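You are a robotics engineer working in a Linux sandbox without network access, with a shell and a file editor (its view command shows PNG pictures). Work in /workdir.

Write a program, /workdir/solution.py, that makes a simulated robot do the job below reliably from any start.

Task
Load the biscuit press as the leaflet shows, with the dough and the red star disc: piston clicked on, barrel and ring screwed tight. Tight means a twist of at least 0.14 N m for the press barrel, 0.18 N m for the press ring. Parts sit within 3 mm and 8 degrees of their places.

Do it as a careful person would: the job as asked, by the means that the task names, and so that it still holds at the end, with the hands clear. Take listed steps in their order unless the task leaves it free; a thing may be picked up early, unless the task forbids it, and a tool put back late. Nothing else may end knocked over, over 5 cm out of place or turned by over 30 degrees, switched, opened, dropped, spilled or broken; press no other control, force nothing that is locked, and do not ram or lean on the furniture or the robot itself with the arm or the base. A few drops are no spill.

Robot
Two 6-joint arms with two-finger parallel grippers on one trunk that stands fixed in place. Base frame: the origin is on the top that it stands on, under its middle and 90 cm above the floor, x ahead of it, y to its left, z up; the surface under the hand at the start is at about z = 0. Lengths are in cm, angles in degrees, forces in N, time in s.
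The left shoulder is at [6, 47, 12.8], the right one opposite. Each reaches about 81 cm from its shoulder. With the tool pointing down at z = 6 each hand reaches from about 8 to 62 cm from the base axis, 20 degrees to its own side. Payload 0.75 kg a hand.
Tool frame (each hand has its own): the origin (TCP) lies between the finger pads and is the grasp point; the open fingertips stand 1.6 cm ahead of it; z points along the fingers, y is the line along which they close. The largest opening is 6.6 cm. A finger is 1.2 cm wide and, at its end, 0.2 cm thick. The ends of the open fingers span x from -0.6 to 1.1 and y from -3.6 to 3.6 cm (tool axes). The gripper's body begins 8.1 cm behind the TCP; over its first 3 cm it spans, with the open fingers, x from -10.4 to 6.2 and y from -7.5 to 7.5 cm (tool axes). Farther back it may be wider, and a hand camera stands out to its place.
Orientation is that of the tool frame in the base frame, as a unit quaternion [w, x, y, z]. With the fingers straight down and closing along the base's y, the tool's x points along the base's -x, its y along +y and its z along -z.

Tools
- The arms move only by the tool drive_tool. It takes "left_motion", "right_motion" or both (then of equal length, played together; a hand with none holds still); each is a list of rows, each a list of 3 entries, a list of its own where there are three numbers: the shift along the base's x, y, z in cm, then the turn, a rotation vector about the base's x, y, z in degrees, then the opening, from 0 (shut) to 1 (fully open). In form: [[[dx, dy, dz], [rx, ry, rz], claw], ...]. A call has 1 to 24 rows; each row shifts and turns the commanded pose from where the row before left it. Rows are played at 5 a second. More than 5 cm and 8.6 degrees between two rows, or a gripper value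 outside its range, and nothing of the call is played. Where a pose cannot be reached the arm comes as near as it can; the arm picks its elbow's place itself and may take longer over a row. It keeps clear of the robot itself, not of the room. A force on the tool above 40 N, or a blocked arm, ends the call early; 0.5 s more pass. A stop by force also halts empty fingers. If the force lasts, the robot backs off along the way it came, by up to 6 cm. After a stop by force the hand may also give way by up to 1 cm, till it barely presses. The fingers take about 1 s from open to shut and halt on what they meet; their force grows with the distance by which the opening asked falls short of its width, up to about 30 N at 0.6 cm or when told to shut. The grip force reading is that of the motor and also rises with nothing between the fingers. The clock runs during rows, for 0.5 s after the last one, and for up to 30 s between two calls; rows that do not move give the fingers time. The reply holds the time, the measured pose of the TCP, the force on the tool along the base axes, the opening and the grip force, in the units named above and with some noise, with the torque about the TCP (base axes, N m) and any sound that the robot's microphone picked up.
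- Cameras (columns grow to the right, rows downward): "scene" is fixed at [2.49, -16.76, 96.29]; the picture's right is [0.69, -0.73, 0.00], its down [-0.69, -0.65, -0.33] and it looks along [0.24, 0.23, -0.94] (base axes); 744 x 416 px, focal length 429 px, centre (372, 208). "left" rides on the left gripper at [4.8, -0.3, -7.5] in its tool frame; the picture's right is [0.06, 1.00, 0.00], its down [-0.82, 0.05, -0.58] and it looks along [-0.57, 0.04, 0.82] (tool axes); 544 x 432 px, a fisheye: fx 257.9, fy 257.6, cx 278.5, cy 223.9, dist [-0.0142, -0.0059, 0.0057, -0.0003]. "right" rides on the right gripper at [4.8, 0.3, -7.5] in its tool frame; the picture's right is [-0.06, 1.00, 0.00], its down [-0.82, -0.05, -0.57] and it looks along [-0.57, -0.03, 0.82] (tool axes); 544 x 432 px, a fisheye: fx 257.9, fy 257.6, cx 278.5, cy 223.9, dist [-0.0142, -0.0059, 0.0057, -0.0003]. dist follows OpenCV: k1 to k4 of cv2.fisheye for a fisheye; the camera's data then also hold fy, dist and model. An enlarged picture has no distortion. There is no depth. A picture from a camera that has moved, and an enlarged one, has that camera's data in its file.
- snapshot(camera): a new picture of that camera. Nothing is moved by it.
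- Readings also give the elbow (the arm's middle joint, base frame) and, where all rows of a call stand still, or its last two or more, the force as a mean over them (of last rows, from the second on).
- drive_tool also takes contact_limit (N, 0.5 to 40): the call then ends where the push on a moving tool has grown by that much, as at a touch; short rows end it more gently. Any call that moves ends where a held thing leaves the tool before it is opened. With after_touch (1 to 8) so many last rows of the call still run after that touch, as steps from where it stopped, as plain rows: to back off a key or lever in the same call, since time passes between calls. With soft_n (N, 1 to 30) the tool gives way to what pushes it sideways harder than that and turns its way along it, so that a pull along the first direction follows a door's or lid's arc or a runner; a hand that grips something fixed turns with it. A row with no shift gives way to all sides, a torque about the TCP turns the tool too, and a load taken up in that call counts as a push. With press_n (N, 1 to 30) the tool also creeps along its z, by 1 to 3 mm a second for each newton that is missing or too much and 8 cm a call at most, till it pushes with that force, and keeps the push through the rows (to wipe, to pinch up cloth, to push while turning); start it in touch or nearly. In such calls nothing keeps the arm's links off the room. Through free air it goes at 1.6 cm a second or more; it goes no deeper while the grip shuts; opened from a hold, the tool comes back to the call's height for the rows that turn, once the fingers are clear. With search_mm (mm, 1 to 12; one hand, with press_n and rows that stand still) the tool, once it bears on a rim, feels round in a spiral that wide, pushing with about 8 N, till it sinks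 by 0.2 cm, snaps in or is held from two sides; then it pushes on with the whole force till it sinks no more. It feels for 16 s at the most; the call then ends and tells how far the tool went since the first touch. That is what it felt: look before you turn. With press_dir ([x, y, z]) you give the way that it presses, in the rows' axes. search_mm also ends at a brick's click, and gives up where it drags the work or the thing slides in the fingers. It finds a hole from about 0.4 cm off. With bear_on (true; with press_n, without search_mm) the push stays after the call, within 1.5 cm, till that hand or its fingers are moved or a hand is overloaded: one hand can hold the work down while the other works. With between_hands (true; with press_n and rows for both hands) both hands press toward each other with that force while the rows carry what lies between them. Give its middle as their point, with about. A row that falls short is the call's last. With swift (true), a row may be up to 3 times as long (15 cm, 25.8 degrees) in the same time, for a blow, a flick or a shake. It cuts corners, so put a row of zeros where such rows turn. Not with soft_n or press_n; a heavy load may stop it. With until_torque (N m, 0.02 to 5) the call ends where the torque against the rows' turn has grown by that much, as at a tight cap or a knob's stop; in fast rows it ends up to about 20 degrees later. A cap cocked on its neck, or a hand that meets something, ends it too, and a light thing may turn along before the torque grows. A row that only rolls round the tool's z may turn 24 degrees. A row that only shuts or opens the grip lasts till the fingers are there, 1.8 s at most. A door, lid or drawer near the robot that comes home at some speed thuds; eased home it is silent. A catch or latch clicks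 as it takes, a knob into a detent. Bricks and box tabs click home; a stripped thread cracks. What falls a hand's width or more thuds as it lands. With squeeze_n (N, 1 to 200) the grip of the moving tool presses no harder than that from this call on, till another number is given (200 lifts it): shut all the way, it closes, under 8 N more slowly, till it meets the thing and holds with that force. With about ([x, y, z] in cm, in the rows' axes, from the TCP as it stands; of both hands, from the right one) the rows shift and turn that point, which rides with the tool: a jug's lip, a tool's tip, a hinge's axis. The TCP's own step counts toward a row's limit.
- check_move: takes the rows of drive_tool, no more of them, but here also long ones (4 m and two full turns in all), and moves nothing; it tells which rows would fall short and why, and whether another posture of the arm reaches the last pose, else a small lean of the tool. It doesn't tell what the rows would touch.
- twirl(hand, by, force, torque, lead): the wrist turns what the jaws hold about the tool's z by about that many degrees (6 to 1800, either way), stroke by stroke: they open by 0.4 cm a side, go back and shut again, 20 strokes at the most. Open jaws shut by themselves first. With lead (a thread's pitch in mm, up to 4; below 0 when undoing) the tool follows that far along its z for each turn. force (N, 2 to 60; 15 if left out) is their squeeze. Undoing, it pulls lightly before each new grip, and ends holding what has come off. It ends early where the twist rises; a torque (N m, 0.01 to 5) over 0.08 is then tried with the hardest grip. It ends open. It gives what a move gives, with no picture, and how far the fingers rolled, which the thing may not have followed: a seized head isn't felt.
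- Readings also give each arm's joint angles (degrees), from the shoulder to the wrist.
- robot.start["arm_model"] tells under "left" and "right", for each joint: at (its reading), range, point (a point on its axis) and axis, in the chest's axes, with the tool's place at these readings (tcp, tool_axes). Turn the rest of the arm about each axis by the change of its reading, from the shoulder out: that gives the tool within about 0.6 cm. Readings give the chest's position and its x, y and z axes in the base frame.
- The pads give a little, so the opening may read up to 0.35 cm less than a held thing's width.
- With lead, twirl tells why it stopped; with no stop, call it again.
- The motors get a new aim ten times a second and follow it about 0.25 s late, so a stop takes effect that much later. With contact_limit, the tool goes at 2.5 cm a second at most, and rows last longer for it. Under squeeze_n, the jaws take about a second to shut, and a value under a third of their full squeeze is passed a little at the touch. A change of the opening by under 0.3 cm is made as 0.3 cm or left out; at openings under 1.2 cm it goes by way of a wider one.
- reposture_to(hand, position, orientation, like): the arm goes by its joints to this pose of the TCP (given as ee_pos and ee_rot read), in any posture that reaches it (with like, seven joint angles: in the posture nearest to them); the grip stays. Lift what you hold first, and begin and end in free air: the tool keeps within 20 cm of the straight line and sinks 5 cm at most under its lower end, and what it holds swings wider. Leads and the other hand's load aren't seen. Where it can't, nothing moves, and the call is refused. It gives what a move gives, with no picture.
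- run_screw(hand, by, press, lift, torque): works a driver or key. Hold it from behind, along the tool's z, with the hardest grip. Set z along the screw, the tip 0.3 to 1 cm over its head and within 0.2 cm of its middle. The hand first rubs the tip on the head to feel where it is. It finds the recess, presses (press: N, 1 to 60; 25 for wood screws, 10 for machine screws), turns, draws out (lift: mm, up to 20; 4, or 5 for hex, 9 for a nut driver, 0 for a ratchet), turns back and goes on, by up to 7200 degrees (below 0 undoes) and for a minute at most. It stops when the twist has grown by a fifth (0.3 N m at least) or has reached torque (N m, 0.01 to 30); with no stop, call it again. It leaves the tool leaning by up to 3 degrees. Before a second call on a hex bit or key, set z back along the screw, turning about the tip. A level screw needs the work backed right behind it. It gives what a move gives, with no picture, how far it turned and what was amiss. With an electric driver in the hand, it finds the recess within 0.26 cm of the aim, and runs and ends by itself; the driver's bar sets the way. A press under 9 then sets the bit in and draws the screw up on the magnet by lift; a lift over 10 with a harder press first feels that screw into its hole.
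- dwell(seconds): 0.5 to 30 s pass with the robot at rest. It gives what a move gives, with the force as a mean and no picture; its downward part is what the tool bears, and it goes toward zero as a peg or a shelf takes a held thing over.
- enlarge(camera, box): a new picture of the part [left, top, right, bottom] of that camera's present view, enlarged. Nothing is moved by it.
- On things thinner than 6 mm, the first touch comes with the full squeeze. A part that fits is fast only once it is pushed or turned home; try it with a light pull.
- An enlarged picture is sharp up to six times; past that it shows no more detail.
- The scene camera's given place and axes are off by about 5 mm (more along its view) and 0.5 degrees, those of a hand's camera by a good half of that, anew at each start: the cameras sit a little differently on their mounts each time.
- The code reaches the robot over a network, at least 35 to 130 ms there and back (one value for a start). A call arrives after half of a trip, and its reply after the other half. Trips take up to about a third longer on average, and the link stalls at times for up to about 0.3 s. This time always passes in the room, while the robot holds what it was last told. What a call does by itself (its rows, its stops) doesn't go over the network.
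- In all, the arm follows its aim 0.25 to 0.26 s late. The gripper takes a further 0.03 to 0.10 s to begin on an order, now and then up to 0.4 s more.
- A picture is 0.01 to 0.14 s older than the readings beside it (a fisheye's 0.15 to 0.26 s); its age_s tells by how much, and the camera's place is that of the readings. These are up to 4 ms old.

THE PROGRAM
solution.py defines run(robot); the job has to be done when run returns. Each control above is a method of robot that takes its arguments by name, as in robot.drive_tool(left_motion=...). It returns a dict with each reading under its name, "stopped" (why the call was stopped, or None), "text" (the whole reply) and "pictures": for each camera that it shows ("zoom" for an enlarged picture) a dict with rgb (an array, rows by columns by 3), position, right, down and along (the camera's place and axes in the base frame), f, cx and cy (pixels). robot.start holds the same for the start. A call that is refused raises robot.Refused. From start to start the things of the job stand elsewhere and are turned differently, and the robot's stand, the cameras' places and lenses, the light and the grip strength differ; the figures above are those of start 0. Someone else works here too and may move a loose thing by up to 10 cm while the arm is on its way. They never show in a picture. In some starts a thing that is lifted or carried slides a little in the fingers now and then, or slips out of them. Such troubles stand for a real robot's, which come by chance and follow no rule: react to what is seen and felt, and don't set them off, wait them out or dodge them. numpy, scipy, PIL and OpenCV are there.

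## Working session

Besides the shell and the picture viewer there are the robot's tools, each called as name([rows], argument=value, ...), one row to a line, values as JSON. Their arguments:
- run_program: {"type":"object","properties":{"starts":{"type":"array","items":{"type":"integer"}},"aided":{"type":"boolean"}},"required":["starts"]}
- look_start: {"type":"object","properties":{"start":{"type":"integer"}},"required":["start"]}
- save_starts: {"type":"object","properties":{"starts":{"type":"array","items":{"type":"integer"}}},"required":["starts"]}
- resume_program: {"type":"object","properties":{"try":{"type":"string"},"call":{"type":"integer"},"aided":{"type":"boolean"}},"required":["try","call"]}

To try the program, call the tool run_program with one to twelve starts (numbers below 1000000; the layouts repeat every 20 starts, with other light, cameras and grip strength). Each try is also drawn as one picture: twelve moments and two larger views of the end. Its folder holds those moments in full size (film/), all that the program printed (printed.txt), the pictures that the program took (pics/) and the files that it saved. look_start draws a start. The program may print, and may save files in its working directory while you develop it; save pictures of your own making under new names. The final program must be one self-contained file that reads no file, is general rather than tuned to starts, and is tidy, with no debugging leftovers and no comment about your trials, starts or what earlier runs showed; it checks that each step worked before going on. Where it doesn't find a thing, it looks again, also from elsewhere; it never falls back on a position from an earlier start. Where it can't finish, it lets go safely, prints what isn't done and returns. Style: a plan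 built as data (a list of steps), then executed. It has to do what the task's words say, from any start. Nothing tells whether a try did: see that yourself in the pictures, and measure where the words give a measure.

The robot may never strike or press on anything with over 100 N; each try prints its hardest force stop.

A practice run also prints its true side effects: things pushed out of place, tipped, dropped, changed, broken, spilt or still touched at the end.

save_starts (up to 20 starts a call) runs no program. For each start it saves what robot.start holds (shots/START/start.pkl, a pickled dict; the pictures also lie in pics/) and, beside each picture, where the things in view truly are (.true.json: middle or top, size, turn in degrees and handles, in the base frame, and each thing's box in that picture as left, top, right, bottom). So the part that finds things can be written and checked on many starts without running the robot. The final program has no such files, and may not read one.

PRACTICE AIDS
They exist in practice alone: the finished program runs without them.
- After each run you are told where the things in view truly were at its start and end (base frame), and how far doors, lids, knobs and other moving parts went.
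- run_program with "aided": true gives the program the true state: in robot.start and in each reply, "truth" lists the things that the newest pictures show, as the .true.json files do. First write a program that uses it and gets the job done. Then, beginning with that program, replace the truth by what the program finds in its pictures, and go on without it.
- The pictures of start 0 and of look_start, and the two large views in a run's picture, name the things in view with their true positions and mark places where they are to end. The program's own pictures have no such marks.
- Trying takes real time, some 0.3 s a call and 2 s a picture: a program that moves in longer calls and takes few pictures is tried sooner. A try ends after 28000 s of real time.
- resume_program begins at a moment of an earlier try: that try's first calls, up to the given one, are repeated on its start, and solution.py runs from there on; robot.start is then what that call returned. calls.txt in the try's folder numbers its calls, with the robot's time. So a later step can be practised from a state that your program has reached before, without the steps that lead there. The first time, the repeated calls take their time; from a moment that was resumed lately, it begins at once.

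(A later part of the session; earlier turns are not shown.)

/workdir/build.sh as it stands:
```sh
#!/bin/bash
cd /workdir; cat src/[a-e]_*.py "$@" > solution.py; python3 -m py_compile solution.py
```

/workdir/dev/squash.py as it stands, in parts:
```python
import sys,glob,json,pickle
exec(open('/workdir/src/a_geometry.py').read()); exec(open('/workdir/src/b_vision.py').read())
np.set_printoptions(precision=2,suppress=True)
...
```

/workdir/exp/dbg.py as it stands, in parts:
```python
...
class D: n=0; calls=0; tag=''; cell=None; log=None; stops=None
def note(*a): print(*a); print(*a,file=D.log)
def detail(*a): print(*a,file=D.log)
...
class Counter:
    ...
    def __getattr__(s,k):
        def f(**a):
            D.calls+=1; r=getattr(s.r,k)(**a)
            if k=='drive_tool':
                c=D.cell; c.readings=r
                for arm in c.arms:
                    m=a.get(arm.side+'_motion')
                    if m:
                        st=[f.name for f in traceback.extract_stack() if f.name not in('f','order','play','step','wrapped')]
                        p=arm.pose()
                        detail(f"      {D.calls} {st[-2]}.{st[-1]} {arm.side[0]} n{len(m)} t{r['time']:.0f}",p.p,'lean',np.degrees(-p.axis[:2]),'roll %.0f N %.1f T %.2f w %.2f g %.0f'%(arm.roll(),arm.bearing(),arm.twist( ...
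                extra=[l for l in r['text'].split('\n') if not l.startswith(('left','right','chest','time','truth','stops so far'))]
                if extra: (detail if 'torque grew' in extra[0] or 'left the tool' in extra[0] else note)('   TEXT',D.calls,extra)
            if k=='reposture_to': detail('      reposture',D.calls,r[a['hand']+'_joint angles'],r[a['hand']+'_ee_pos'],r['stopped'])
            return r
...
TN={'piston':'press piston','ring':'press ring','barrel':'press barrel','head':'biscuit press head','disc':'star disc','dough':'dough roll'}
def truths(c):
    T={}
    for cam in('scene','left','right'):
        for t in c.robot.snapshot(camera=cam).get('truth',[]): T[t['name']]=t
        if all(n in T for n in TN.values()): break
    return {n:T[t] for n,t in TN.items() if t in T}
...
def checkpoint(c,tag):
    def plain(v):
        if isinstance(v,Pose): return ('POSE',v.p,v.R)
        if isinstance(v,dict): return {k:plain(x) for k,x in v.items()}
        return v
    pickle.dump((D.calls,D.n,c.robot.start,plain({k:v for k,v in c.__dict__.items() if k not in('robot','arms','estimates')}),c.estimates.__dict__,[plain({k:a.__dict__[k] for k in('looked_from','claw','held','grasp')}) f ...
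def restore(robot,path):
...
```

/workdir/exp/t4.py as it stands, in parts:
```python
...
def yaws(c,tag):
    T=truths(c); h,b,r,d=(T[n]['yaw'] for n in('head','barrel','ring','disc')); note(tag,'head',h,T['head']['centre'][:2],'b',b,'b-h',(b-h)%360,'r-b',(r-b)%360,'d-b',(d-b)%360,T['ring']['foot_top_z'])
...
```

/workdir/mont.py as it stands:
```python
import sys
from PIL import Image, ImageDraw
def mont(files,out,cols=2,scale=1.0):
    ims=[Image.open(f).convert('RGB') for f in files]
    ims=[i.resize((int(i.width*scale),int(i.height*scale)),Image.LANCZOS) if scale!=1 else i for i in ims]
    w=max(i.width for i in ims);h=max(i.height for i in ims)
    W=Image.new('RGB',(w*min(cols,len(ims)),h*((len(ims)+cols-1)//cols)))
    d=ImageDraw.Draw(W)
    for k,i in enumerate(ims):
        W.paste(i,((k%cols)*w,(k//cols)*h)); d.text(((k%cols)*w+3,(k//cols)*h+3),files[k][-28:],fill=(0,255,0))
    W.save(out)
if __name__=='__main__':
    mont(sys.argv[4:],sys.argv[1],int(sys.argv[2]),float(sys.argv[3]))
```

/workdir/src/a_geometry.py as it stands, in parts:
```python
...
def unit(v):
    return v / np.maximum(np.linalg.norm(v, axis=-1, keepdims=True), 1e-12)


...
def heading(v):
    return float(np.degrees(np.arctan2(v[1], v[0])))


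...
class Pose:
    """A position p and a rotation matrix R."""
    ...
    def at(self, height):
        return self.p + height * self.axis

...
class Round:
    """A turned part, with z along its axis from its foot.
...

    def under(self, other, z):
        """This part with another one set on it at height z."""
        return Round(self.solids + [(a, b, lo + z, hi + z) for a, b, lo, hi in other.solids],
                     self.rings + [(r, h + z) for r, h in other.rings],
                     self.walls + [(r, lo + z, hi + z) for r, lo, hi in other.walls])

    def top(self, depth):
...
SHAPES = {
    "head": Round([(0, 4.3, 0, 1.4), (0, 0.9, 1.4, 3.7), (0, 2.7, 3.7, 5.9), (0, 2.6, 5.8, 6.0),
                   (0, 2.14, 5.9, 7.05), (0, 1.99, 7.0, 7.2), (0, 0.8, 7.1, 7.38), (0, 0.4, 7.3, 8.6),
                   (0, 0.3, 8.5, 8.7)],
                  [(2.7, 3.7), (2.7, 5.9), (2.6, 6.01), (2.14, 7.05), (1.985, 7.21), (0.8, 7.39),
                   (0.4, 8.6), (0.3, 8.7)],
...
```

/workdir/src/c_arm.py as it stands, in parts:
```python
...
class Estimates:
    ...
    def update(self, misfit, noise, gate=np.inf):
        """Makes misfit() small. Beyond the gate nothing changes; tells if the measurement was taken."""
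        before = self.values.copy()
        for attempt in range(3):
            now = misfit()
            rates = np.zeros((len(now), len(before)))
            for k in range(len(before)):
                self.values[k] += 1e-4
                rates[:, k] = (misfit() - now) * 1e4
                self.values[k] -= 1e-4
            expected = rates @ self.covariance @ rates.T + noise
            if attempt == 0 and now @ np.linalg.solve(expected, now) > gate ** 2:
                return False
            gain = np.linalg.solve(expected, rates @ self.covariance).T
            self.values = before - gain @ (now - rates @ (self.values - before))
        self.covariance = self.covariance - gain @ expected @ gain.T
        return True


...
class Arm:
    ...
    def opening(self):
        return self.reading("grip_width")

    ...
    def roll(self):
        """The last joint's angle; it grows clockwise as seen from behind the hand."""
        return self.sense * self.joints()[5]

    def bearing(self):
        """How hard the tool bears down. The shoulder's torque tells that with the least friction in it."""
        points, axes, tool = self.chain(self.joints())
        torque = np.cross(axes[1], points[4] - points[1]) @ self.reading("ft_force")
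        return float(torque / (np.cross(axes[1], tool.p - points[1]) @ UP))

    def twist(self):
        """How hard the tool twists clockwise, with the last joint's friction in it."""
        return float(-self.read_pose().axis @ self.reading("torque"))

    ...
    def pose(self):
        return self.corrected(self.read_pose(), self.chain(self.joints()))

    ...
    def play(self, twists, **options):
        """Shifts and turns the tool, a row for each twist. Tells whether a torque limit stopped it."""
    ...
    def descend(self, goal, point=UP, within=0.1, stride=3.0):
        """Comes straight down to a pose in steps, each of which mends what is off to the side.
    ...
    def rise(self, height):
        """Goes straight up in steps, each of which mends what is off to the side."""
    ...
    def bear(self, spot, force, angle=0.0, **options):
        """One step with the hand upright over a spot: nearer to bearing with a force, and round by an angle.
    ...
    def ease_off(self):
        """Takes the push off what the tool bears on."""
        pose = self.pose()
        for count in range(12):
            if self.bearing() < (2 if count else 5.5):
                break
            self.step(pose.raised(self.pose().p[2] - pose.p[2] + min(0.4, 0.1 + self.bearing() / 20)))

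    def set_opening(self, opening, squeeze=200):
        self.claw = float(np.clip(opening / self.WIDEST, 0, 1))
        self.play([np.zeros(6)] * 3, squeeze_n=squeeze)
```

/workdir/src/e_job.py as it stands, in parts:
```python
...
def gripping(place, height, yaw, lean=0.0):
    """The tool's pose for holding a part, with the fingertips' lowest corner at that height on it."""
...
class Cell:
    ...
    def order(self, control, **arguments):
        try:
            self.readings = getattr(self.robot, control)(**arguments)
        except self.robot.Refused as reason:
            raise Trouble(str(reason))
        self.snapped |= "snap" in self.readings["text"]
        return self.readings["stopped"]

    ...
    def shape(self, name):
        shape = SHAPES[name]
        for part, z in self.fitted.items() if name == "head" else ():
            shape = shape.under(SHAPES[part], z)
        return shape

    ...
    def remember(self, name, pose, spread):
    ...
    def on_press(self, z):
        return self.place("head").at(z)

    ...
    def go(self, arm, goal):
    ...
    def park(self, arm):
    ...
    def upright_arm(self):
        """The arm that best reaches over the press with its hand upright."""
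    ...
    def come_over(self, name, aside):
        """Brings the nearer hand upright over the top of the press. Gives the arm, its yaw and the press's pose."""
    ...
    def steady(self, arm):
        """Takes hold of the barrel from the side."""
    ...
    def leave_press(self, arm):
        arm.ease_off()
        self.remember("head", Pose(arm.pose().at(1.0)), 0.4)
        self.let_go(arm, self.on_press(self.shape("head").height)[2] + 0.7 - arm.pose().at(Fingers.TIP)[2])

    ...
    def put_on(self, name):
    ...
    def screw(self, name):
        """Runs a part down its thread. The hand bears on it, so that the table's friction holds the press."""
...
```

```bash
cd /workdir
grep "STEP" runs/023_start46/detail.txt; python3 - <<'E'
import re
s=open('/workdir/exp/dbg.py').read()
s=s.replace("""extra=[l for l in r['text'].split('\\n') if not l.startswith(('left','right','chest','time','truth','stops so far'))]""","""extra=[l for l in r['text'].split('\\n') if not l.startswith(('left_','right_','chest','time','truth','stops so far'))]""")
open('/workdir/exp/dbg.py','w').write(s)
E
cat > exp/t5.py <<'E'
RESUME=('/workdir/runs/023_start46/ck_10_0.pkl',10)
def ramp(c,arm,step,n,lim):
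    r0=arm.roll(); out=[]
    for k in range(n):
        arm.play([np.r_[0,0,0,step*unit(np.r_[arm.sag,-1])]])
        ts=[arm.twist()]
        for _ in range(4):
            c.order('dwell',seconds=0.5); ts.append(arm.twist())
        T={t['name']:t for t in c.readings['truth']}
        if not all(TN[n] in T for n in('ring','barrel')): T={TN[n]:t for n,t in truths(c).items()}
        r,b=T[TN['ring']],T[TN['barrel']]
        out.append('%.0f/%d/%.1f:%.0f(%.0f)'%(arm.roll()-r0,(r['yaw']-b['yaw'])%360,r['centre'][2],100*np.mean(ts),100*np.std(ts)))
        if abs(np.mean(ts))>lim: break
    note(' '.join(out),'N %.0f w %.2f'%(arm.bearing(),arm.opening()),'b',b['yaw'])
def run(robot):
    D.log=open('detail.txt','w',buffering=1)
    c=restore(robot,RESUME[0]); D.cell=c
    note(truths(c)['ring'])
    holder=next(a for a in c.arms if a is not c.upright_arm())
    c.steady(holder)
    arm,yaw,press=c.come_over('ring',60)
    arm.descend(gripping(press,c.fitted['ring']+0.7,yaw),within=0.08,stride=0.4); arm.set_opening(0)
    truths(c)
    ramp(c,arm,-4,12,9)
    ramp(c,arm,2,42,1.0)
    ramp(c,arm,-2,22,9)
    c.leave_press(arm); holder.set_opening(6.6); c.park(holder)
E
./build.sh exp/dbg.py exp/t5.py
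```

```text
STEP 0_0 prepare cameras call 0 t 0.0
STEP 1_0 put_on piston call 5 t 6.9
STEP 2_0 click piston call 86 t 92.2
STEP 3_0 put_on barrel call 119 t 126.5
STEP 4_0 screw barrel call 186 t 191.0
STEP 5_0 tighten barrel call 301 t 342.9
STEP 6_0 put_on dough call 352 t 396.5
STEP 7_0 put_on disc call 417 t 462.1
STEP 8_0 put_on ring call 475 t 516.6
STEP 9_0 screw ring call 526 t 569.8
STEP 10_0 hold_and_tighten ring call 622 t 704.1
STEP 11_0 clear_away hands call 668 t 764.8
```

resume_program(try="023_start46", call=622, aided=true)

```text
start 46: the program ran to its end; ended at 1135 s after 418 calls; force stops 0; side effects: none; picture: runs/024_start46/film.png
truly, at the start (base frame, cm): biscuit press head middle [19.7, -4.3, 4.4], turned 17.0 degrees; dough roll middle [31.4, -27.6, 4.3], turned -89.0 degrees; star disc middle [21.1, -22.1, 1.9], turned -103.0 degrees; press piston middle [20.6, 12.3, 1.3], turned -17.0 degrees; press barrel middle [31.0, 14.0, 6.4], turned -90.0 degrees; press ring middle [22.0, 20.3, 1.3], turned 143.0 degrees; biscuit press leaflet middle [53.7, 8.6, 13.3], turned -91.0 degrees; bar disc middle [28.7, -33.6, 1.9], turned -103.0 degrees; press parts tray middle [26.0, 14.0, 0.6], turned -90.0 degrees; press disc tray middle [24.9, -27.8, 0.7], turned -103.0 degrees; flower disc middle [19.0, -31.4, 1.9], turned -103.0 degrees; chopping board middle [60.0, -42.0, 0.7], turned 90.0 degrees
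truly, at the end (base frame, cm): biscuit press head middle [17.9, -4.9, 4.4], turned -73.0 degrees; dough roll middle [17.9, -4.8, 13.2], turned -89.0 degrees; star disc middle [17.9, -4.9, 17.9], turned -126.0 degrees; press piston middle [17.9, -4.9, 8.4], turned -119.0 degrees; press barrel middle [17.9, -4.9, 12.0], turned -21.0 degrees; press ring middle [17.9, -4.9, 17.9], turned -50.0 degrees; press parts tray middle [25.9, 14.3, 0.6], turned -90.0 degrees; press disc tray middle [24.9, -27.8, 0.7], turned -103.0 degrees; flower disc middle [19.0, -31.4, 1.9], turned -103.0 degrees; bar disc middle [28.7, -33.6, 1.9], turned -103.0 degrees; biscuit press leaflet middle [53.7, 8.6, 13.3], turned -91.0 degrees
l's z of: [210.0, -130.0]"]
   TEXT 947 ["right joints allow a turn about the tool's z of: [210.0, -130.0]"]
   TEXT 952 ["right joints allow a turn about the tool's z of: [210.0, -130.0]"]
   TEXT 957 ["right joints allow a turn about the tool's z of: [210.0, -130.0]"]
   TEXT 962 ["right joints allow a turn about the tool's z of: [220.0, -130.0]"]
   TEXT 967 ["right joints allow a turn about the tool's z of: [220.0, -120.0]"]
   TEXT 972 ["right joints allow a turn about the tool's z of: [220.0, -120.0]"]
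   TEXT 977 ["right joints allow a turn about the tool's z of: [220.0, -120.0]"]
   TEXT 982 ["right joints allow a turn about the tool's z of: [220.0, -120.0]"]
   TEXT 987 ["right joints allow a turn about the tool's z of: [230.0, -120.0]"]
   TEXT 992 ["right joints allow a turn about the tool's z of: [230.0, -110.0]"]
   TEXT 997 ["right joints allow a turn about the tool's z of: [230.0, -110.0]"]
   TEXT 1002 ["right joints allow a turn about the tool's z of: [230.0, -110.0]"]
   TEXT 1007 ["right joints allow a turn about the tool's z of: [230.0, -110.0]"]
   TEXT 1012 ["right joints allow a turn about the tool's z of: [240.0, -110.0]"]
   TEXT 1017 ["right joints allow a turn about the tool's z of: [240.0, -100.0]"]
   TEXT 1022 ["right joints allow a turn about the tool's z of: [240.0, -100.0]"]
   TEXT 1027 ["right joints allow a turn about the tool's z of: [240.0, -100.0]"]
0/297/17.8:34(1) 0/297/17.8:3(1) -1/296/17.8:-21(2) -2/297/17.8:-23(3) -3/298/17.8:-42(3) -5/298/17.9:-56(3) -6/299/17.9:-62(5) -10/302/17.9:-39(5) -13/305/17.9:-18(3) -15/307/17.9:-6(3) -18/310/17.9:-5(2) -20/312/17.9:-5(2) -22/314/17.9:-5(2) -24/316/17.9:-3(2) -26/318/17.9:-3(1) -28/320/17.9:-4(2) -30/321/17.9:-6(2) -31/323/17.9:-4(2) -34/326/17.9:-2(2) -36/327/17.9:-5(1) -38/329/17.9:-5(1) -40/331/17.9:-5(1) N -2 w 5.59 b -21.0
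   TEXT 1032 ["right joints allow a turn about the tool's z of: [240.0, -100.0]"]
   TEXT 1033 ["right joints allow a turn about the tool's z of: [240.0, -100.0]"]
   TEXT 1034 ["right joints allow a turn about the tool's z of: [240.0, -100.0]"]
   TEXT 1035 ["right joints allow a turn about the tool's z of: [240.0, -100.0]"]
   TEXT 1036 ["right joints allow a turn about the tool's z of: [240.0, -100.0]"]
   TEXT 1037 ["right joints allow a turn about the tool's z of: [240.0, -100.0]"]
   TEXT 1038 ["left joints allow a turn about the tool's z of: [170.0, -170.0]"]
   TEXT 1039 ["left joints allow a turn about the tool's z of: [170.0, -180.0]"]
```

```bash
cd /workdir; grep -v "joints allow" runs/024_start46/printed.txt | cut -c1-1500
```

```text
{'name': 'press ring', 'centre': [17.9, -4.5, 17.8], 'size': [5.8, 5.8, 1.8], 'yaw': -59.0, 'tilt': 0, 'foot_top_z': [16.9, 18.7]}
-4/313/17.8:-5(1) -8/317/17.9:-5(1) -12/321/17.9:-6(1) -15/325/17.9:-5(2) -20/329/17.9:-4(2) -24/333/17.9:-5(1) -28/337/17.9:-6(1) -32/341/17.9:-4(1) -36/346/17.9:-5(2) -40/350/17.9:-4(2) -44/354/17.9:-5(3) -48/358/17.9:-3(1) N -3 w 5.62 b -9.0
2/356/17.9:5(3) 4/354/17.9:5(1) 6/352/17.9:4(1) 8/350/17.9:5(2) 10/348/17.9:7(1) 12/346/17.9:5(1) 14/345/17.9:5(3) 16/342/17.9:6(1) 18/340/17.9:6(1) 20/339/17.9:6(2) 22/337/17.9:4(2) 24/335/17.9:6(1) 26/333/17.9:6(1) 28/330/17.9:6(2) 30/329/17.9:6(2) 32/327/17.9:5(2) 34/325/17.9:5(2) 36/323/17.9:7(3) 38/321/17.9:4(2) 40/319/17.9:6(1) 42/317/17.9:7(2) 44/315/17.9:7(1) 46/313/17.9:6(2) 48/311/17.9:4(3) 50/309/17.9:3(4) 52/308/17.9:5(3) 54/306/17.9:9(1) 55/305/17.9:16(1) 57/303/17.9:27(3) 58/302/17.9:35(3) 60/301/17.9:41(4) 62/301/17.9:41(3) 65/300/17.9:37(5) 67/300/17.9:31(3) 70/300/17.9:11(5) 70/300/17.9:35(1) 73/299/17.9:39(2) 74/299/17.8:54(2) 75/299/17.8:65(3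) 77/298/17.8:65(4) 79/297/17.8:68(4) 80/297/17.8:72(5) N 0 w 5.59 b -25.0
0/297/17.8:34(1) 0/297/17.8:3(1) -1/296/17.8:-21(2) -2/297/17.8:-23(3) -3/298/17.8:-42(3) -5/298/17.9:-56(3) -6/299/17.9:-62(5) -10/302/17.9:-39(5) -13/305/17.9:-18(3) -15/307/17.9:-6(3) -18/310/17.9:-5(2) -20/312/17.9:-5(2) -22/314/17.9:-5(2) -24/316/17.9:-3(2) -26/318/17.9:-3(1) -28/320/17.9:-4(2) -30/321/17.9:-6(2) -31/323/17.9:-4(2) -34/326/17.9:-2(2) -36/327/17.9:-5(1) -38/329/17.9:-5(1) -40/331/17.9:-5(1) N -2 w 5.59 b -21.0
```

```bash
cd /workdir && cat > dev/yaws.py <<'E'
import sys,re
for d in sys.argv[1:]:
    step=None; T={}; rows={}
    for l in open(f'runs/{d}/detail.txt'):
        m=re.match(r'STEP (\S+)',l)
        if m: step=m[1]
        m=re.match(r'\s+TRUTH\s+(\w+) \[(.*?)\] yaw (\S+) tilt (\S+) \[(.*?)\]',l)
        if m: rows.setdefault(step.split('_')[0],{})[m[1]]=(float(m[3]),m[5])
    out=d
    for k in('3','4','5'):
        r=rows.get(k,{})
        if 'barrel' in r and 'head' in r: out+=' b-h %3d(%s)'%((r['barrel'][0]-r['head'][0])%360,r['barrel'][1].split(',')[0])
    out+=' |'
    for k in('8','9','10'):
        r=rows.get(k,{})
        if 'barrel' in r and 'ring' in r: out+=' r-b %3d(%s)'%((r['ring'][0]-r['barrel'][0])%360,r['ring'][1].split(',')[0])
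    print(out)
E
python3 dev/yaws.py $(ls runs | grep "^018\|^023"); cat exp/t2.py | tail -12; grep -v "joints allow" runs/020_start3/printed.txt | cut -c1-400 | tail -22
```

```text
018_start15 b-h 178(6.8) b-h   5(6.0) b-h 358(6.0) | r-b 249(17.7) r-b  49(16.9) r-b  49(16.9)
018_start19 b-h   3(6.8) b-h 197(6.0) b-h 183(6.0) | r-b 237(17.7) r-b  53(16.9) r-b  52(16.9)
018_start3 b-h 226(6.8) b-h  52(6.0) b-h  47(6.0) | r-b 168(17.7) r-b 191(16.9) r-b 191(16.9)
018_start9 b-h 118(6.8) b-h 305(6.0) b-h 297(6.0) |
023_start40 b-h 337(6.8) b-h 163(6.0) b-h 157(6.0) |
023_start41 b-h 300(6.8) b-h 120(6.0) b-h 120(6.0) | r-b  76(17.7) r-b 251(16.9) r-b 250(16.9)
023_start42 b-h 217(6.8) b-h  41(6.0) b-h  37(6.0) | r-b 241(17.7) r-b  58(16.9) r-b  55(16.9)
023_start44 b-h 265(6.8) b-h  96(6.0) b-h  84(6.0) | r-b 290(17.7) r-b 109(16.9) r-b 107(16.9)
023_start45 b-h 126(6.8) b-h 312(6.0) b-h 310(6.0) | r-b 253(17.7) r-b  71(16.9) r-b  67(16.9)
023_start46 b-h 232(6.8) b-h  60(6.0) b-h  52(6.0) | r-b 126(17.7) r-b 310(16.9) r-b 301(16.9)
023_start47 b-h 191(6.8) b-h  11(6.0) b-h  11(6.0) | r-b 260(17.7) r-b  76(16.9) r-b  75(16.9)
023_start49 b-h 118(6.8) b-h 305(6.0) b-h 298(6.0) | r-b  47(17.7) r-b  47(17.7)
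    note('tight',T,st,'roll %.0f N %.0f dz %.2f T %.2f'%(arm.roll()-r0,arm.bearing(),arm.pose().p[2]-z0,arm.twist())); c.leave_press(arm); yaws(c,'  tight')
def run(robot):
    D.log=open('detail.txt','w',buffering=1)
    c=restore(robot,RESUME[0]); D.cell=c
    for a in c.arms: a.sag=np.zeros(2)
    yaws(c,'start')
    ramp(c,-1.5,12)
    tight(c,0.22,20)
    ramp(c,-1.5,14)
    ramp(c,1.5,20)
    tight(c,0.28,24)
    ramp(c,-1.5,14)
start head 6.0 [19.7, 1.7] b-h 46.0 r-b 191.0
-0:-0.23 -2:-0.28 -3:-0.33 -4:-0.34 -6:-0.32 -7:-0.30 -10:-0.15 -12:-0.12 -13:-0.11 -15:-0.09 -16:-0.12 -18:-0.05 N 20 dz -0.10
  ramp head 8.0 [19.5, 1.6] b-h 51.0 r-b 202.0
tight 0.22 True roll 16 N 0 dz -0.40 T -0.06
  tight head 8.0 [19.5, 1.6] b-h 49.0 r-b 192.0
-0:-0.04 -2:-0.12 -3:-0.14 -5:-0.14 -6:-0.07 -8:-0.11 -9:-0.09 -11:-0.04 -13:-0.10 -14:-0.09 -15:-0.05 -17:-0.08 -18:-0.08 -20:-0.06 N 21 dz -0.14
  ramp head 8.0 [19.4, 1.4] b-h 49.0 r-b 210.0
0:0.06 2:0.06 4:0.03 5:0.03 7:0.08 8:0.03 10:0.03 12:0.07 13:0.06 14:0.12 16:0.11 17:0.08 18:0.13 20:0.17 21:0.24 22:0.27 23:0.32 25:0.32 26:0.33 28:0.33 N 19 dz -0.10
  ramp head 5.0 [19.6, 1.3] b-h 46.0 r-b 188.0
tight 0.28 True roll 20 N 1 dz -0.43 T -0.18
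  tight head -10.0 [19.7, 1.2] b-h 47.0 r-b 187.0
-0:-0.24 -1:-0.29 -2:-0.34 -4:-0.29 -6:-0.29 -7:-0.35 -8:-0.30 -10:-0.35 -11:-0.32 -13:-0.29 -15:-0.28 -16:-0.27 -18:-0.25 -19:-0.25 N 18 dz -0.18
  ramp head -8.0 [19.6, 1.1] b-h 60.0 r-b 190.0
```

```bash
cd /workdir
python3 - <<'E'
s=open('/workdir/exp/dbg.py').read()
s=s.replace("""'truth','stops so far'))]""","""'truth','stops so far')) and 'joints allow' not in l]""")
open('/workdir/exp/dbg.py','w').write(s)
s=open('/workdir/exp/t5.py').read()
s=s.replace("ck_10_0.pkl',10","ck_7_0.pkl',7").replace("    note(truths(c)['ring'])\n","""    def yaws(tag):
        T=truths(c); note(tag,'r-b',(T['ring']['yaw']-T['barrel']['yaw'])%360,'b-h',(T['barrel']['yaw']-T['head']['yaw'])%360,T['ring']['centre'])
    c.put_on('ring'); yaws('on'); c.screw('ring'); yaws('screwed')
""").replace("ramp(c,arm,2,42,1.0)","ramp(c,arm,2,42,0.7)").replace("ramp(c,arm,-2,22,9)","ramp(c,arm,-2,30,9)").replace("range(4)","range(3)")
open('/workdir/exp/t6.py','w').write(s)
E
./build.sh exp/dbg.py exp/t6.py
```

```text
(no output)
```

resume_program(try="023_start46", call=417, aided=true)

```text
start 46: the program crashed; ended at 495 s after 27 calls; force stops 0; side effects: bp ring is still touched; picture: runs/025_start46/film.png
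truly, at the start (base frame, cm): biscuit press head middle [19.7, -4.3, 4.4], turned 17.0 degrees; dough roll middle [31.4, -27.6, 4.3], turned -89.0 degrees; star disc middle [21.1, -22.1, 1.9], turned -103.0 degrees; press piston middle [20.6, 12.3, 1.3], turned -17.0 degrees; press barrel middle [31.0, 14.0, 6.4], turned -90.0 degrees; press ring middle [22.0, 20.3, 1.3], turned 143.0 degrees; biscuit press leaflet middle [53.7, 8.6, 13.3], turned -91.0 degrees; bar disc middle [28.7, -33.6, 1.9], turned -103.0 degrees; press parts tray middle [26.0, 14.0, 0.6], turned -90.0 degrees; press disc tray middle [24.9, -27.8, 0.7], turned -103.0 degrees; flower disc middle [19.0, -31.4, 1.9], turned -103.0 degrees; chopping board middle [60.0, -42.0, 0.7], turned 90.0 degrees
truly, at the end (base frame, cm): biscuit press head middle [18.8, -4.6, 4.4], turned -38.0 degrees; dough roll middle [18.6, -4.5, 13.2], turned -53.0 degrees; star disc middle [21.1, -22.1, 1.9], turned -103.0 degrees; press piston middle [18.8, -4.5, 8.4], turned -83.0 degrees; press barrel middle [18.8, -4.5, 12.0], turned 14.0 degrees; press ring middle [18.9, -5.4, 21.9], turned 141.0 degrees; bar disc middle [28.7, -33.6, 1.9], turned -103.0 degrees; flower disc middle [19.0, -31.4, 1.9], turned -103.0 degrees; press disc tray middle [24.9, -27.8, 0.7], turned -103.0 degrees; press parts tray middle [25.9, 14.4, 0.6], turned -91.0 degrees; biscuit press leaflet middle [53.7, 8.6, 13.3], turned -91.0 degrees; chopping board middle [60.0, -42.0, 0.7], turned 90.0 degrees
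Traceback (most recent call last):
  File "solution.py", line 1403, in run
    c.put_on('ring'); yaws('on'); c.screw('ring'); yaws('screwed')
    ~~~~~~~~^^^^^^^^
  File "solution.py", line 1175, in put_on
    self.insert(transfer.arm, transfer.lean)
    ~~~~~~~~~~~^^^^^^^^^^^^^^^^^^^^^^^^^^^^^
  File "solution.py", line 1087, in insert
    entered = self.enter(arm, self.sight_top(arm).shifted(miss), rotation)
                              ~~~~~~~~~~~~~~^^^^^
  File "solution.py", line 904, in sight_top
    raise self.lose("head")
<run_path>.Trouble: the head is not where it was
```

```bash
cd /workdir; grep "\[[0-9]*\] " runs/025_start46/detail.txt | sed 's/  */ /g' | cut -c1-150; ls runs/025_start46/*.jpg; grep -h "sight_top" runs/023_start*/detail.txt | grep -o "match [0-9.]*" | sort | uniq -c | sort -k3 -n | head -12 | tr '\n' ';'
```

```text
 [52] sight mid [21.88 20.38 1.38] moved [ 0.14 -0.06 -0.06] tilt [-0.08 -0.33] match 0.71 seen 1.00
 [53] sight mid [21.71 20.49 1.48] moved [-0.06 0.11 0.07] tilt [-0.37 -0.46] match 0.64 seen 1.00
 [54] check_grip mid [21.85 20.31 3.11] moved [-0.03 -0.08 0.12] tilt [-0.11 0.11] match 0.70 seen 0.96
 [55] sight mid [18.74 -4.55 10.01] moved [-0.05 -0.04 -0.06] tilt [ 0.05 -0.15] match 0.54 seen 0.94
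 [56] check_grip mid [18.89 -5.42 22.2 ] moved [-0. 0. 0.] tilt [ 0.56 -0.39] match 0.66 seen 0.96
 [57] sight_top mid [18.74 -4.57 17.56] moved [-0.02 0. -0. ] tilt [ 0.01 -0.13] match 0.45 seen 0.58
runs/025_start46/o052_sight.jpg
runs/025_start46/o053_sight.jpg
runs/025_start46/o054_check_grip.jpg
runs/025_start46/o055_sight.jpg
runs/025_start46/o056_check_grip.jpg
runs/025_start46/o057_sight_top.jpg
      1 match 0.09;      1 match 0.10;      1 match 0.13;      3 match 0.50;      1 match 0.51;      2 match 0.52;      2 match 0.53;      3 match 0.54;      2 match 0.55;      5 match 0.56;      3 match 0.57;      2 match 0.58;
```

```bash
cd /workdir && python3 mont.py /tmp/m.png 2 1.0 runs/025_start46/o055_sight.jpg runs/025_start46/o057_sight_top.jpg
```

```text
(no output)
```

View /tmp/m.png

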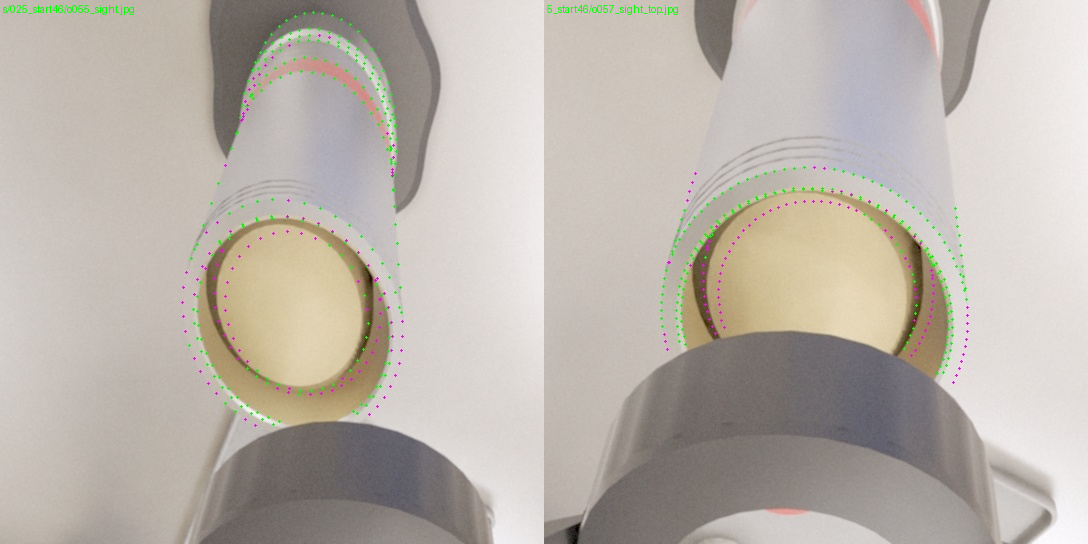

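```bash
cd /workdir && python3 - <<'E'
p='/workdir/src/a_geometry.py'; s=open(p).read()
s=s.replace('''    def under(self, other, z):
        """This part with another one set on it at height z."""
        return Round(self.solids + [(a, b, lo + z, hi + z) for a, b, lo, hi in other.solids],
                     self.rings + [(r, h + z) for r, h in other.rings],
                     self.walls + [(r, lo + z, hi + z) for r, lo, hi in other.walls])
''','''    def under(self, other, z, centred):
        """This part with another one set on it at height z. That one's edges count only if it is centred."""
        return Round(self.solids + [(a, b, lo + z, hi + z) for a, b, lo, hi in other.solids],
                     self.rings + [(r, h + z) for r, h in other.rings if centred],
                     self.walls + [(r, lo + z, hi + z) for r, lo, hi in other.walls if centred])
''')
open(p,'w').write(s)
p='/workdir/src/e_job.py'; s=open(p).read()
s=s.replace("shape = shape.under(SHAPES[part], z)","shape = shape.under(SHAPES[part], z, centred=part != \"dough\")")
open(p,'w').write(s)
E
./build.sh exp/dbg.py exp/t6.py
```

```text
(no output)
```

resume_program(try="023_start46", call=417, aided=true)

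```text
start 46: the program crashed; ended at 975 s after 472 calls; force stops 0; side effects: none; picture: runs/026_start46/film.png
truly, at the start (base frame, cm): biscuit press head middle [19.7, -4.3, 4.4], turned 17.0 degrees; dough roll middle [31.4, -27.6, 4.3], turned -89.0 degrees; star disc middle [21.1, -22.1, 1.9], turned -103.0 degrees; press piston middle [20.6, 12.3, 1.3], turned -17.0 degrees; press barrel middle [31.0, 14.0, 6.4], turned -90.0 degrees; press ring middle [22.0, 20.3, 1.3], turned 143.0 degrees; biscuit press leaflet middle [53.7, 8.6, 13.3], turned -91.0 degrees; bar disc middle [28.7, -33.6, 1.9], turned -103.0 degrees; press parts tray middle [26.0, 14.0, 0.6], turned -90.0 degrees; press disc tray middle [24.9, -27.8, 0.7], turned -103.0 degrees; flower disc middle [19.0, -31.4, 1.9], turned -103.0 degrees; chopping board middle [60.0, -42.0, 0.7], turned 90.0 degrees
truly, at the end (base frame, cm): biscuit press head middle [17.7, -4.6, 4.4], turned -75.0 degrees; dough roll middle [17.6, -4.5, 13.2], turned -89.0 degrees; star disc middle [21.1, -22.1, 1.9], turned -103.0 degrees; press barrel middle [17.7, -4.6, 12.0], turned -23.0 degrees; press ring middle [17.7, -4.6, 17.9], turned -42.0 degrees; press parts tray middle [25.9, 14.3, 0.6], turned -90.0 degrees; press disc tray middle [24.9, -27.8, 0.7], turned -103.0 degrees; flower disc middle [19.0, -31.4, 1.9], turned -103.0 degrees; bar disc middle [28.7, -33.6, 1.9], turned -103.0 degrees; biscuit press leaflet middle [53.7, 8.6, 13.3], turned -91.0 degrees
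) 19/317/17.9:5(3) 21/315/17.9:7(1) 23/313/17.9:9(2) 25/312/17.9:11(1) 27/310/17.9:13(2) 29/308/17.9:16(2) 31/306/17.9:16(1) 33/304/17.9:18(2) 35/302/17.9:20(1) 37/300/17.9:21(1) 38/298/17.9:24(1) 40/296/17.9:26(2) 42/295/17.9:31(1) 44/293/17.9:29(1) 46/291/17.9:30(2) 48/289/17.9:29(2) 50/287/17.9:36(2) 50/287/17.9:64(2) 52/287/17.9:70(1) N -2 w 5.70 b -23.0
0/287/17.9:38(2) 0/287/17.9:9(2) -0/287/17.9:-22(1) -2/288/17.9:-28(1) -4/290/17.9:-28(2) -6/292/17.9:-27(3) -8/294/17.9:-27(2) -10/296/17.9:-24(2) -12/298/17.9:-24(3) -15/301/17.9:-22(1) -17/302/17.9:-19(2) -19/305/17.9:-16(1) -21/306/17.9:-16(1) -24/309/17.9:-12(2) -25/311/17.9:-9(1) -27/313/17.9:-7(2) -30/315/17.9:-7(1) -31/317/17.9:-5(1) -34/319/17.9:-3(2) -36/321/17.9:-3(1) -38/323/17.9:-4(1) -40/325/17.9:-5(2) -42/327/17.9:-6(1) -44/329/17.9:-6(1) -46/331/17.9:-5(2) -48/333/17.9:-5(2) -50/335/17.9:-5(1) -52/337/17.9:-7(2) -54/339/17.9:-7(2) -56/341/17.9:-6(2) N -3 w 5.66 b -23.0
Traceback (most recent call last):
  File "solution.py", line 813, in order
    self.readings = getattr(self.robot, control)(**arguments)
                    ~~~~~~~~~~~~~~~~~~~~~~~~~~~~^^^^^^^^^^^^^
  File "solution.py", line 1311, in f
    D.calls+=1; r=getattr(s.r,k)(**a)
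                  ~~~~~~~~~~~~~~^^^^^
Refused: it found no way there; nothing moved

During handling of the above exception, another exception occurred:

Traceback (most recent call last):
  File "solution.py", line 1412, in run
    c.leave_press(arm); holder.set_opening(6.6); c.park(holder)
                                                 ~~~~~~^^^^^^^^
  File "solution.py", line 1008, in park
    arm.bend_wrist(goal, 90)
    ~~~~~~~~~~~~~~^^^^^^^^^^
  File "solution.py", line 683, in bend_wrist
    self.cell.order("reposture_to", hand=self.side, position=goal.p.tolist(), orientation=[w, x, y, z], like=like)
    ~~~~~~~~~~~~~~~^^^^^^^^^^^^^^^^^^^^^^^^^^^^^^^^^^^^^^^^^^^^^^^^^^^^^^^^^^^^^^^^^^^^^^^^^^^^^^^^^^^^^^^^^^^^^^^
  File "solution.py", line 815, in order
    raise Trouble(str(reason))
<run_path>.Trouble: it found no way there; nothing moved
```

```bash
cd /workdir && head -4 runs/026_start46/printed.txt | cut -c1-1200; grep "sight_top" runs/026_start46/detail.txt | grep -o "match.*"
```

```text
on r-b 127.0 b-h 52.0 [18.8, -4.5, 18.6]
screwed r-b 289.0 b-h 53.0 [17.6, -4.4, 17.8]
-2/291/17.9:-28(3) -6/295/17.9:-25(2) -11/299/17.9:-23(1) -15/303/17.9:-17(0) -19/307/17.9:-13(1) -24/312/17.9:-7(2) -28/316/17.9:-5(2) -32/320/17.9:-5(2) -36/324/17.9:-3(1) -40/327/17.9:-3(2) -44/332/17.9:-5(1) -48/335/17.9:-4(1) N -5 w 5.66 b -22.0
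1/335/17.9:6(2) 3/333/17.9:7(2) 5/331/17.9:5(2) 7/329/17.9:7(2) 9/327/17.9:6(1) 12/325/17.9:6(1) 13/323/17.9:6(2) 15/322/17.9:6(3) 17/319/17.9:6(1) 19/317/17.9:5(3) 21/315/17.9:7(1) 23/313/17.9:9(2) 25/312/17.9:11(1) 27/310/17.9:13(2) 29/308/17.9:16(2) 31/306/17.9:16(1) 33/304/17.9:18(2) 35/302/17.9:20(1) 37/300/17.9:21(1) 38/298/17.9:24(1) 40/296/17.9:26(2) 42/295/17.9:31(1) 44/293/17.9:29(1) 46/291/17.9:30(2) 48/289/17.9:29(2) 50/287/17.9:36(2) 50/287/17.9:64(2) 52/287/17.9:70(1) N -2 w 5.70 b -23.0
match 0.54 seen 0.60
match 0.64 seen 1.00
match 0.67 seen 1.00
match 0.66 seen 1.00
match 0.57 seen 1.00
```

```bash
cd /workdir
cat > exp/t7.py <<'E'
DISC=False
RESUME=('/workdir/runs/023_start46/ck_10_0.pkl' if DISC else '/workdir/runs/023_start46/ck_7_0.pkl',7)
def run(robot):
    D.log=open('detail.txt','w',buffering=1)
    c=restore(robot,RESUME[0]); D.cell=c
    def state():
        T=truths(c); return '%d/%.1f/%s'%((T['ring']['yaw']-T['barrel']['yaw'])%360,T['ring']['centre'][2],T['ring']['foot_top_z'])
    if not DISC:
        c.put_on('ring'); note('on',state()); c.screw('ring')
    note('screwed',state()); checkpoint(c,'screwed'); note('call',D.calls)
    arm,yaw,press=c.come_over('ring',0); out=[]
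    for k in range(15):
        arm.descend(gripping(Pose(c.on_press(0)),c.fitted['ring']+1.0,heading(-arm.pose().R[:,0])),within=0.1,stride=0.4); arm.set_opening(0); spot=arm.pose().p
        for _ in range(8):
            if arm.bearing()>13: break
            arm.bear(spot,16)
        arm.bear(spot,16,-2); arm.bear(spot,16,-2); t=arm.twist()
        arm.ease_off(); c.remember("head", Pose(arm.pose().at(1.0)), 0.4); arm.set_opening(6.6)
        out.append('%s T%.2f'%(state(),t))
    note('\n'.join(out))
    arm.rise(2)
E
./build.sh exp/dbg.py exp/t7.py
```

```text
(no output)
```

resume_program(try="023_start46", call=417, aided=true)

```text
start 46: the program ran to its end; ended at 840 s after 397 calls; force stops 0; side effects: none; picture: runs/027_start46/film.png
truly, at the start (base frame, cm): biscuit press head middle [19.7, -4.3, 4.4], turned 17.0 degrees; dough roll middle [31.4, -27.6, 4.3], turned -89.0 degrees; star disc middle [21.1, -22.1, 1.9], turned -103.0 degrees; press piston middle [20.6, 12.3, 1.3], turned -17.0 degrees; press barrel middle [31.0, 14.0, 6.4], turned -90.0 degrees; press ring middle [22.0, 20.3, 1.3], turned 143.0 degrees; biscuit press leaflet middle [53.7, 8.6, 13.3], turned -91.0 degrees; bar disc middle [28.7, -33.6, 1.9], turned -103.0 degrees; press parts tray middle [26.0, 14.0, 0.6], turned -90.0 degrees; press disc tray middle [24.9, -27.8, 0.7], turned -103.0 degrees; flower disc middle [19.0, -31.4, 1.9], turned -103.0 degrees; chopping board middle [60.0, -42.0, 0.7], turned 90.0 degrees
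truly, at the end (base frame, cm): biscuit press head middle [16.9, -4.5, 4.4], turned -62.0 degrees; dough roll middle [16.8, -4.4, 13.2], turned -76.0 degrees; star disc middle [21.1, -22.1, 1.9], turned -103.0 degrees; press barrel middle [16.9, -4.4, 12.0], turned -9.0 degrees; press ring middle [16.9, -4.4, 17.9], turned -27.0 degrees; press parts tray middle [25.9, 14.3, 0.6], turned -90.0 degrees; press disc tray middle [24.9, -27.8, 0.7], turned -103.0 degrees; flower disc middle [19.0, -31.4, 1.9], turned -103.0 degrees; bar disc middle [28.7, -33.6, 1.9], turned -103.0 degrees; biscuit press leaflet middle [53.7, 8.6, 13.3], turned -91.0 degrees
on 127/18.6/[17.7, 19.5]
screwed 297/17.8/[16.9, 18.7]
call 564
299/17.8/[16.9, 18.7] T-0.30
301/17.8/[16.9, 18.7] T-0.27
304/17.8/[16.9, 18.7] T-0.26
306/17.8/[16.9, 18.7] T-0.23
309/17.8/[16.9, 18.7] T-0.19
312/17.8/[16.9, 18.7] T-0.16
316/17.9/[17.0, 18.8] T-0.11
320/17.9/[17.0, 18.8] T-0.08
324/17.9/[17.0, 18.8] T-0.04
326/17.9/[17.0, 18.8] T-0.07
329/17.9/[17.0, 18.8] T-0.11
332/17.9/[17.0, 18.8] T-0.08
336/17.9/[17.0, 18.8] T-0.09
339/17.9/[17.0, 18.8] T-0.08
342/17.9/[17.0, 18.8] T-0.10
```

```bash
cd /workdir; sed -i 's/^DISC=False/DISC=True/' exp/t7.py && ./build.sh exp/dbg.py exp/t7.py
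```

```text
(no output)
```

resume_program(try="023_start46", call=622, aided=true)

```text
start 46: the program ran to its end; ended at 895 s after 247 calls; force stops 0; side effects: none; picture: runs/028_start46/film.png
truly, at the start (base frame, cm): biscuit press head middle [19.7, -4.3, 4.4], turned 17.0 degrees; dough roll middle [31.4, -27.6, 4.3], turned -89.0 degrees; star disc middle [21.1, -22.1, 1.9], turned -103.0 degrees; press piston middle [20.6, 12.3, 1.3], turned -17.0 degrees; press barrel middle [31.0, 14.0, 6.4], turned -90.0 degrees; press ring middle [22.0, 20.3, 1.3], turned 143.0 degrees; biscuit press leaflet middle [53.7, 8.6, 13.3], turned -91.0 degrees; bar disc middle [28.7, -33.6, 1.9], turned -103.0 degrees; press parts tray middle [26.0, 14.0, 0.6], turned -90.0 degrees; press disc tray middle [24.9, -27.8, 0.7], turned -103.0 degrees; flower disc middle [19.0, -31.4, 1.9], turned -103.0 degrees; chopping board middle [60.0, -42.0, 0.7], turned 90.0 degrees
truly, at the end (base frame, cm): biscuit press head middle [17.7, -4.7, 4.4], turned -58.0 degrees; dough roll middle [17.6, -4.6, 13.2], turned -74.0 degrees; star disc middle [17.6, -4.7, 17.9], turned -109.0 degrees; press barrel middle [17.7, -4.7, 12.0], turned -6.0 degrees; press ring middle [17.7, -4.7, 17.9], turned -1.0 degrees; press parts tray middle [25.9, 14.3, 0.6], turned -90.0 degrees; press disc tray middle [24.9, -27.8, 0.7], turned -103.0 degrees; flower disc middle [19.0, -31.4, 1.9], turned -103.0 degrees; bar disc middle [28.7, -33.6, 1.9], turned -103.0 degrees; biscuit press leaflet middle [53.7, 8.6, 13.3], turned -91.0 degrees
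screwed 310/17.8/[16.9, 18.7]
call 625
314/17.8/[16.9, 18.7] T-0.04
318/17.8/[16.9, 18.7] T-0.08
321/17.8/[16.9, 18.7] T-0.06
325/17.8/[16.9, 18.7] T-0.02
329/17.9/[17.0, 18.8] T-0.06
332/17.9/[17.0, 18.8] T-0.05
335/17.9/[17.0, 18.8] T-0.09
339/17.9/[17.0, 18.8] T-0.11
343/17.9/[17.0, 18.8] T-0.06
347/17.9/[17.0, 18.8] T-0.06
350/17.9/[17.0, 18.8] T-0.08
355/17.9/[17.0, 18.8] T-0.09
358/17.9/[17.0, 18.8] T-0.07
2/17.9/[17.0, 18.8] T-0.03
5/17.9/[17.0, 18.8] T-0.03
```

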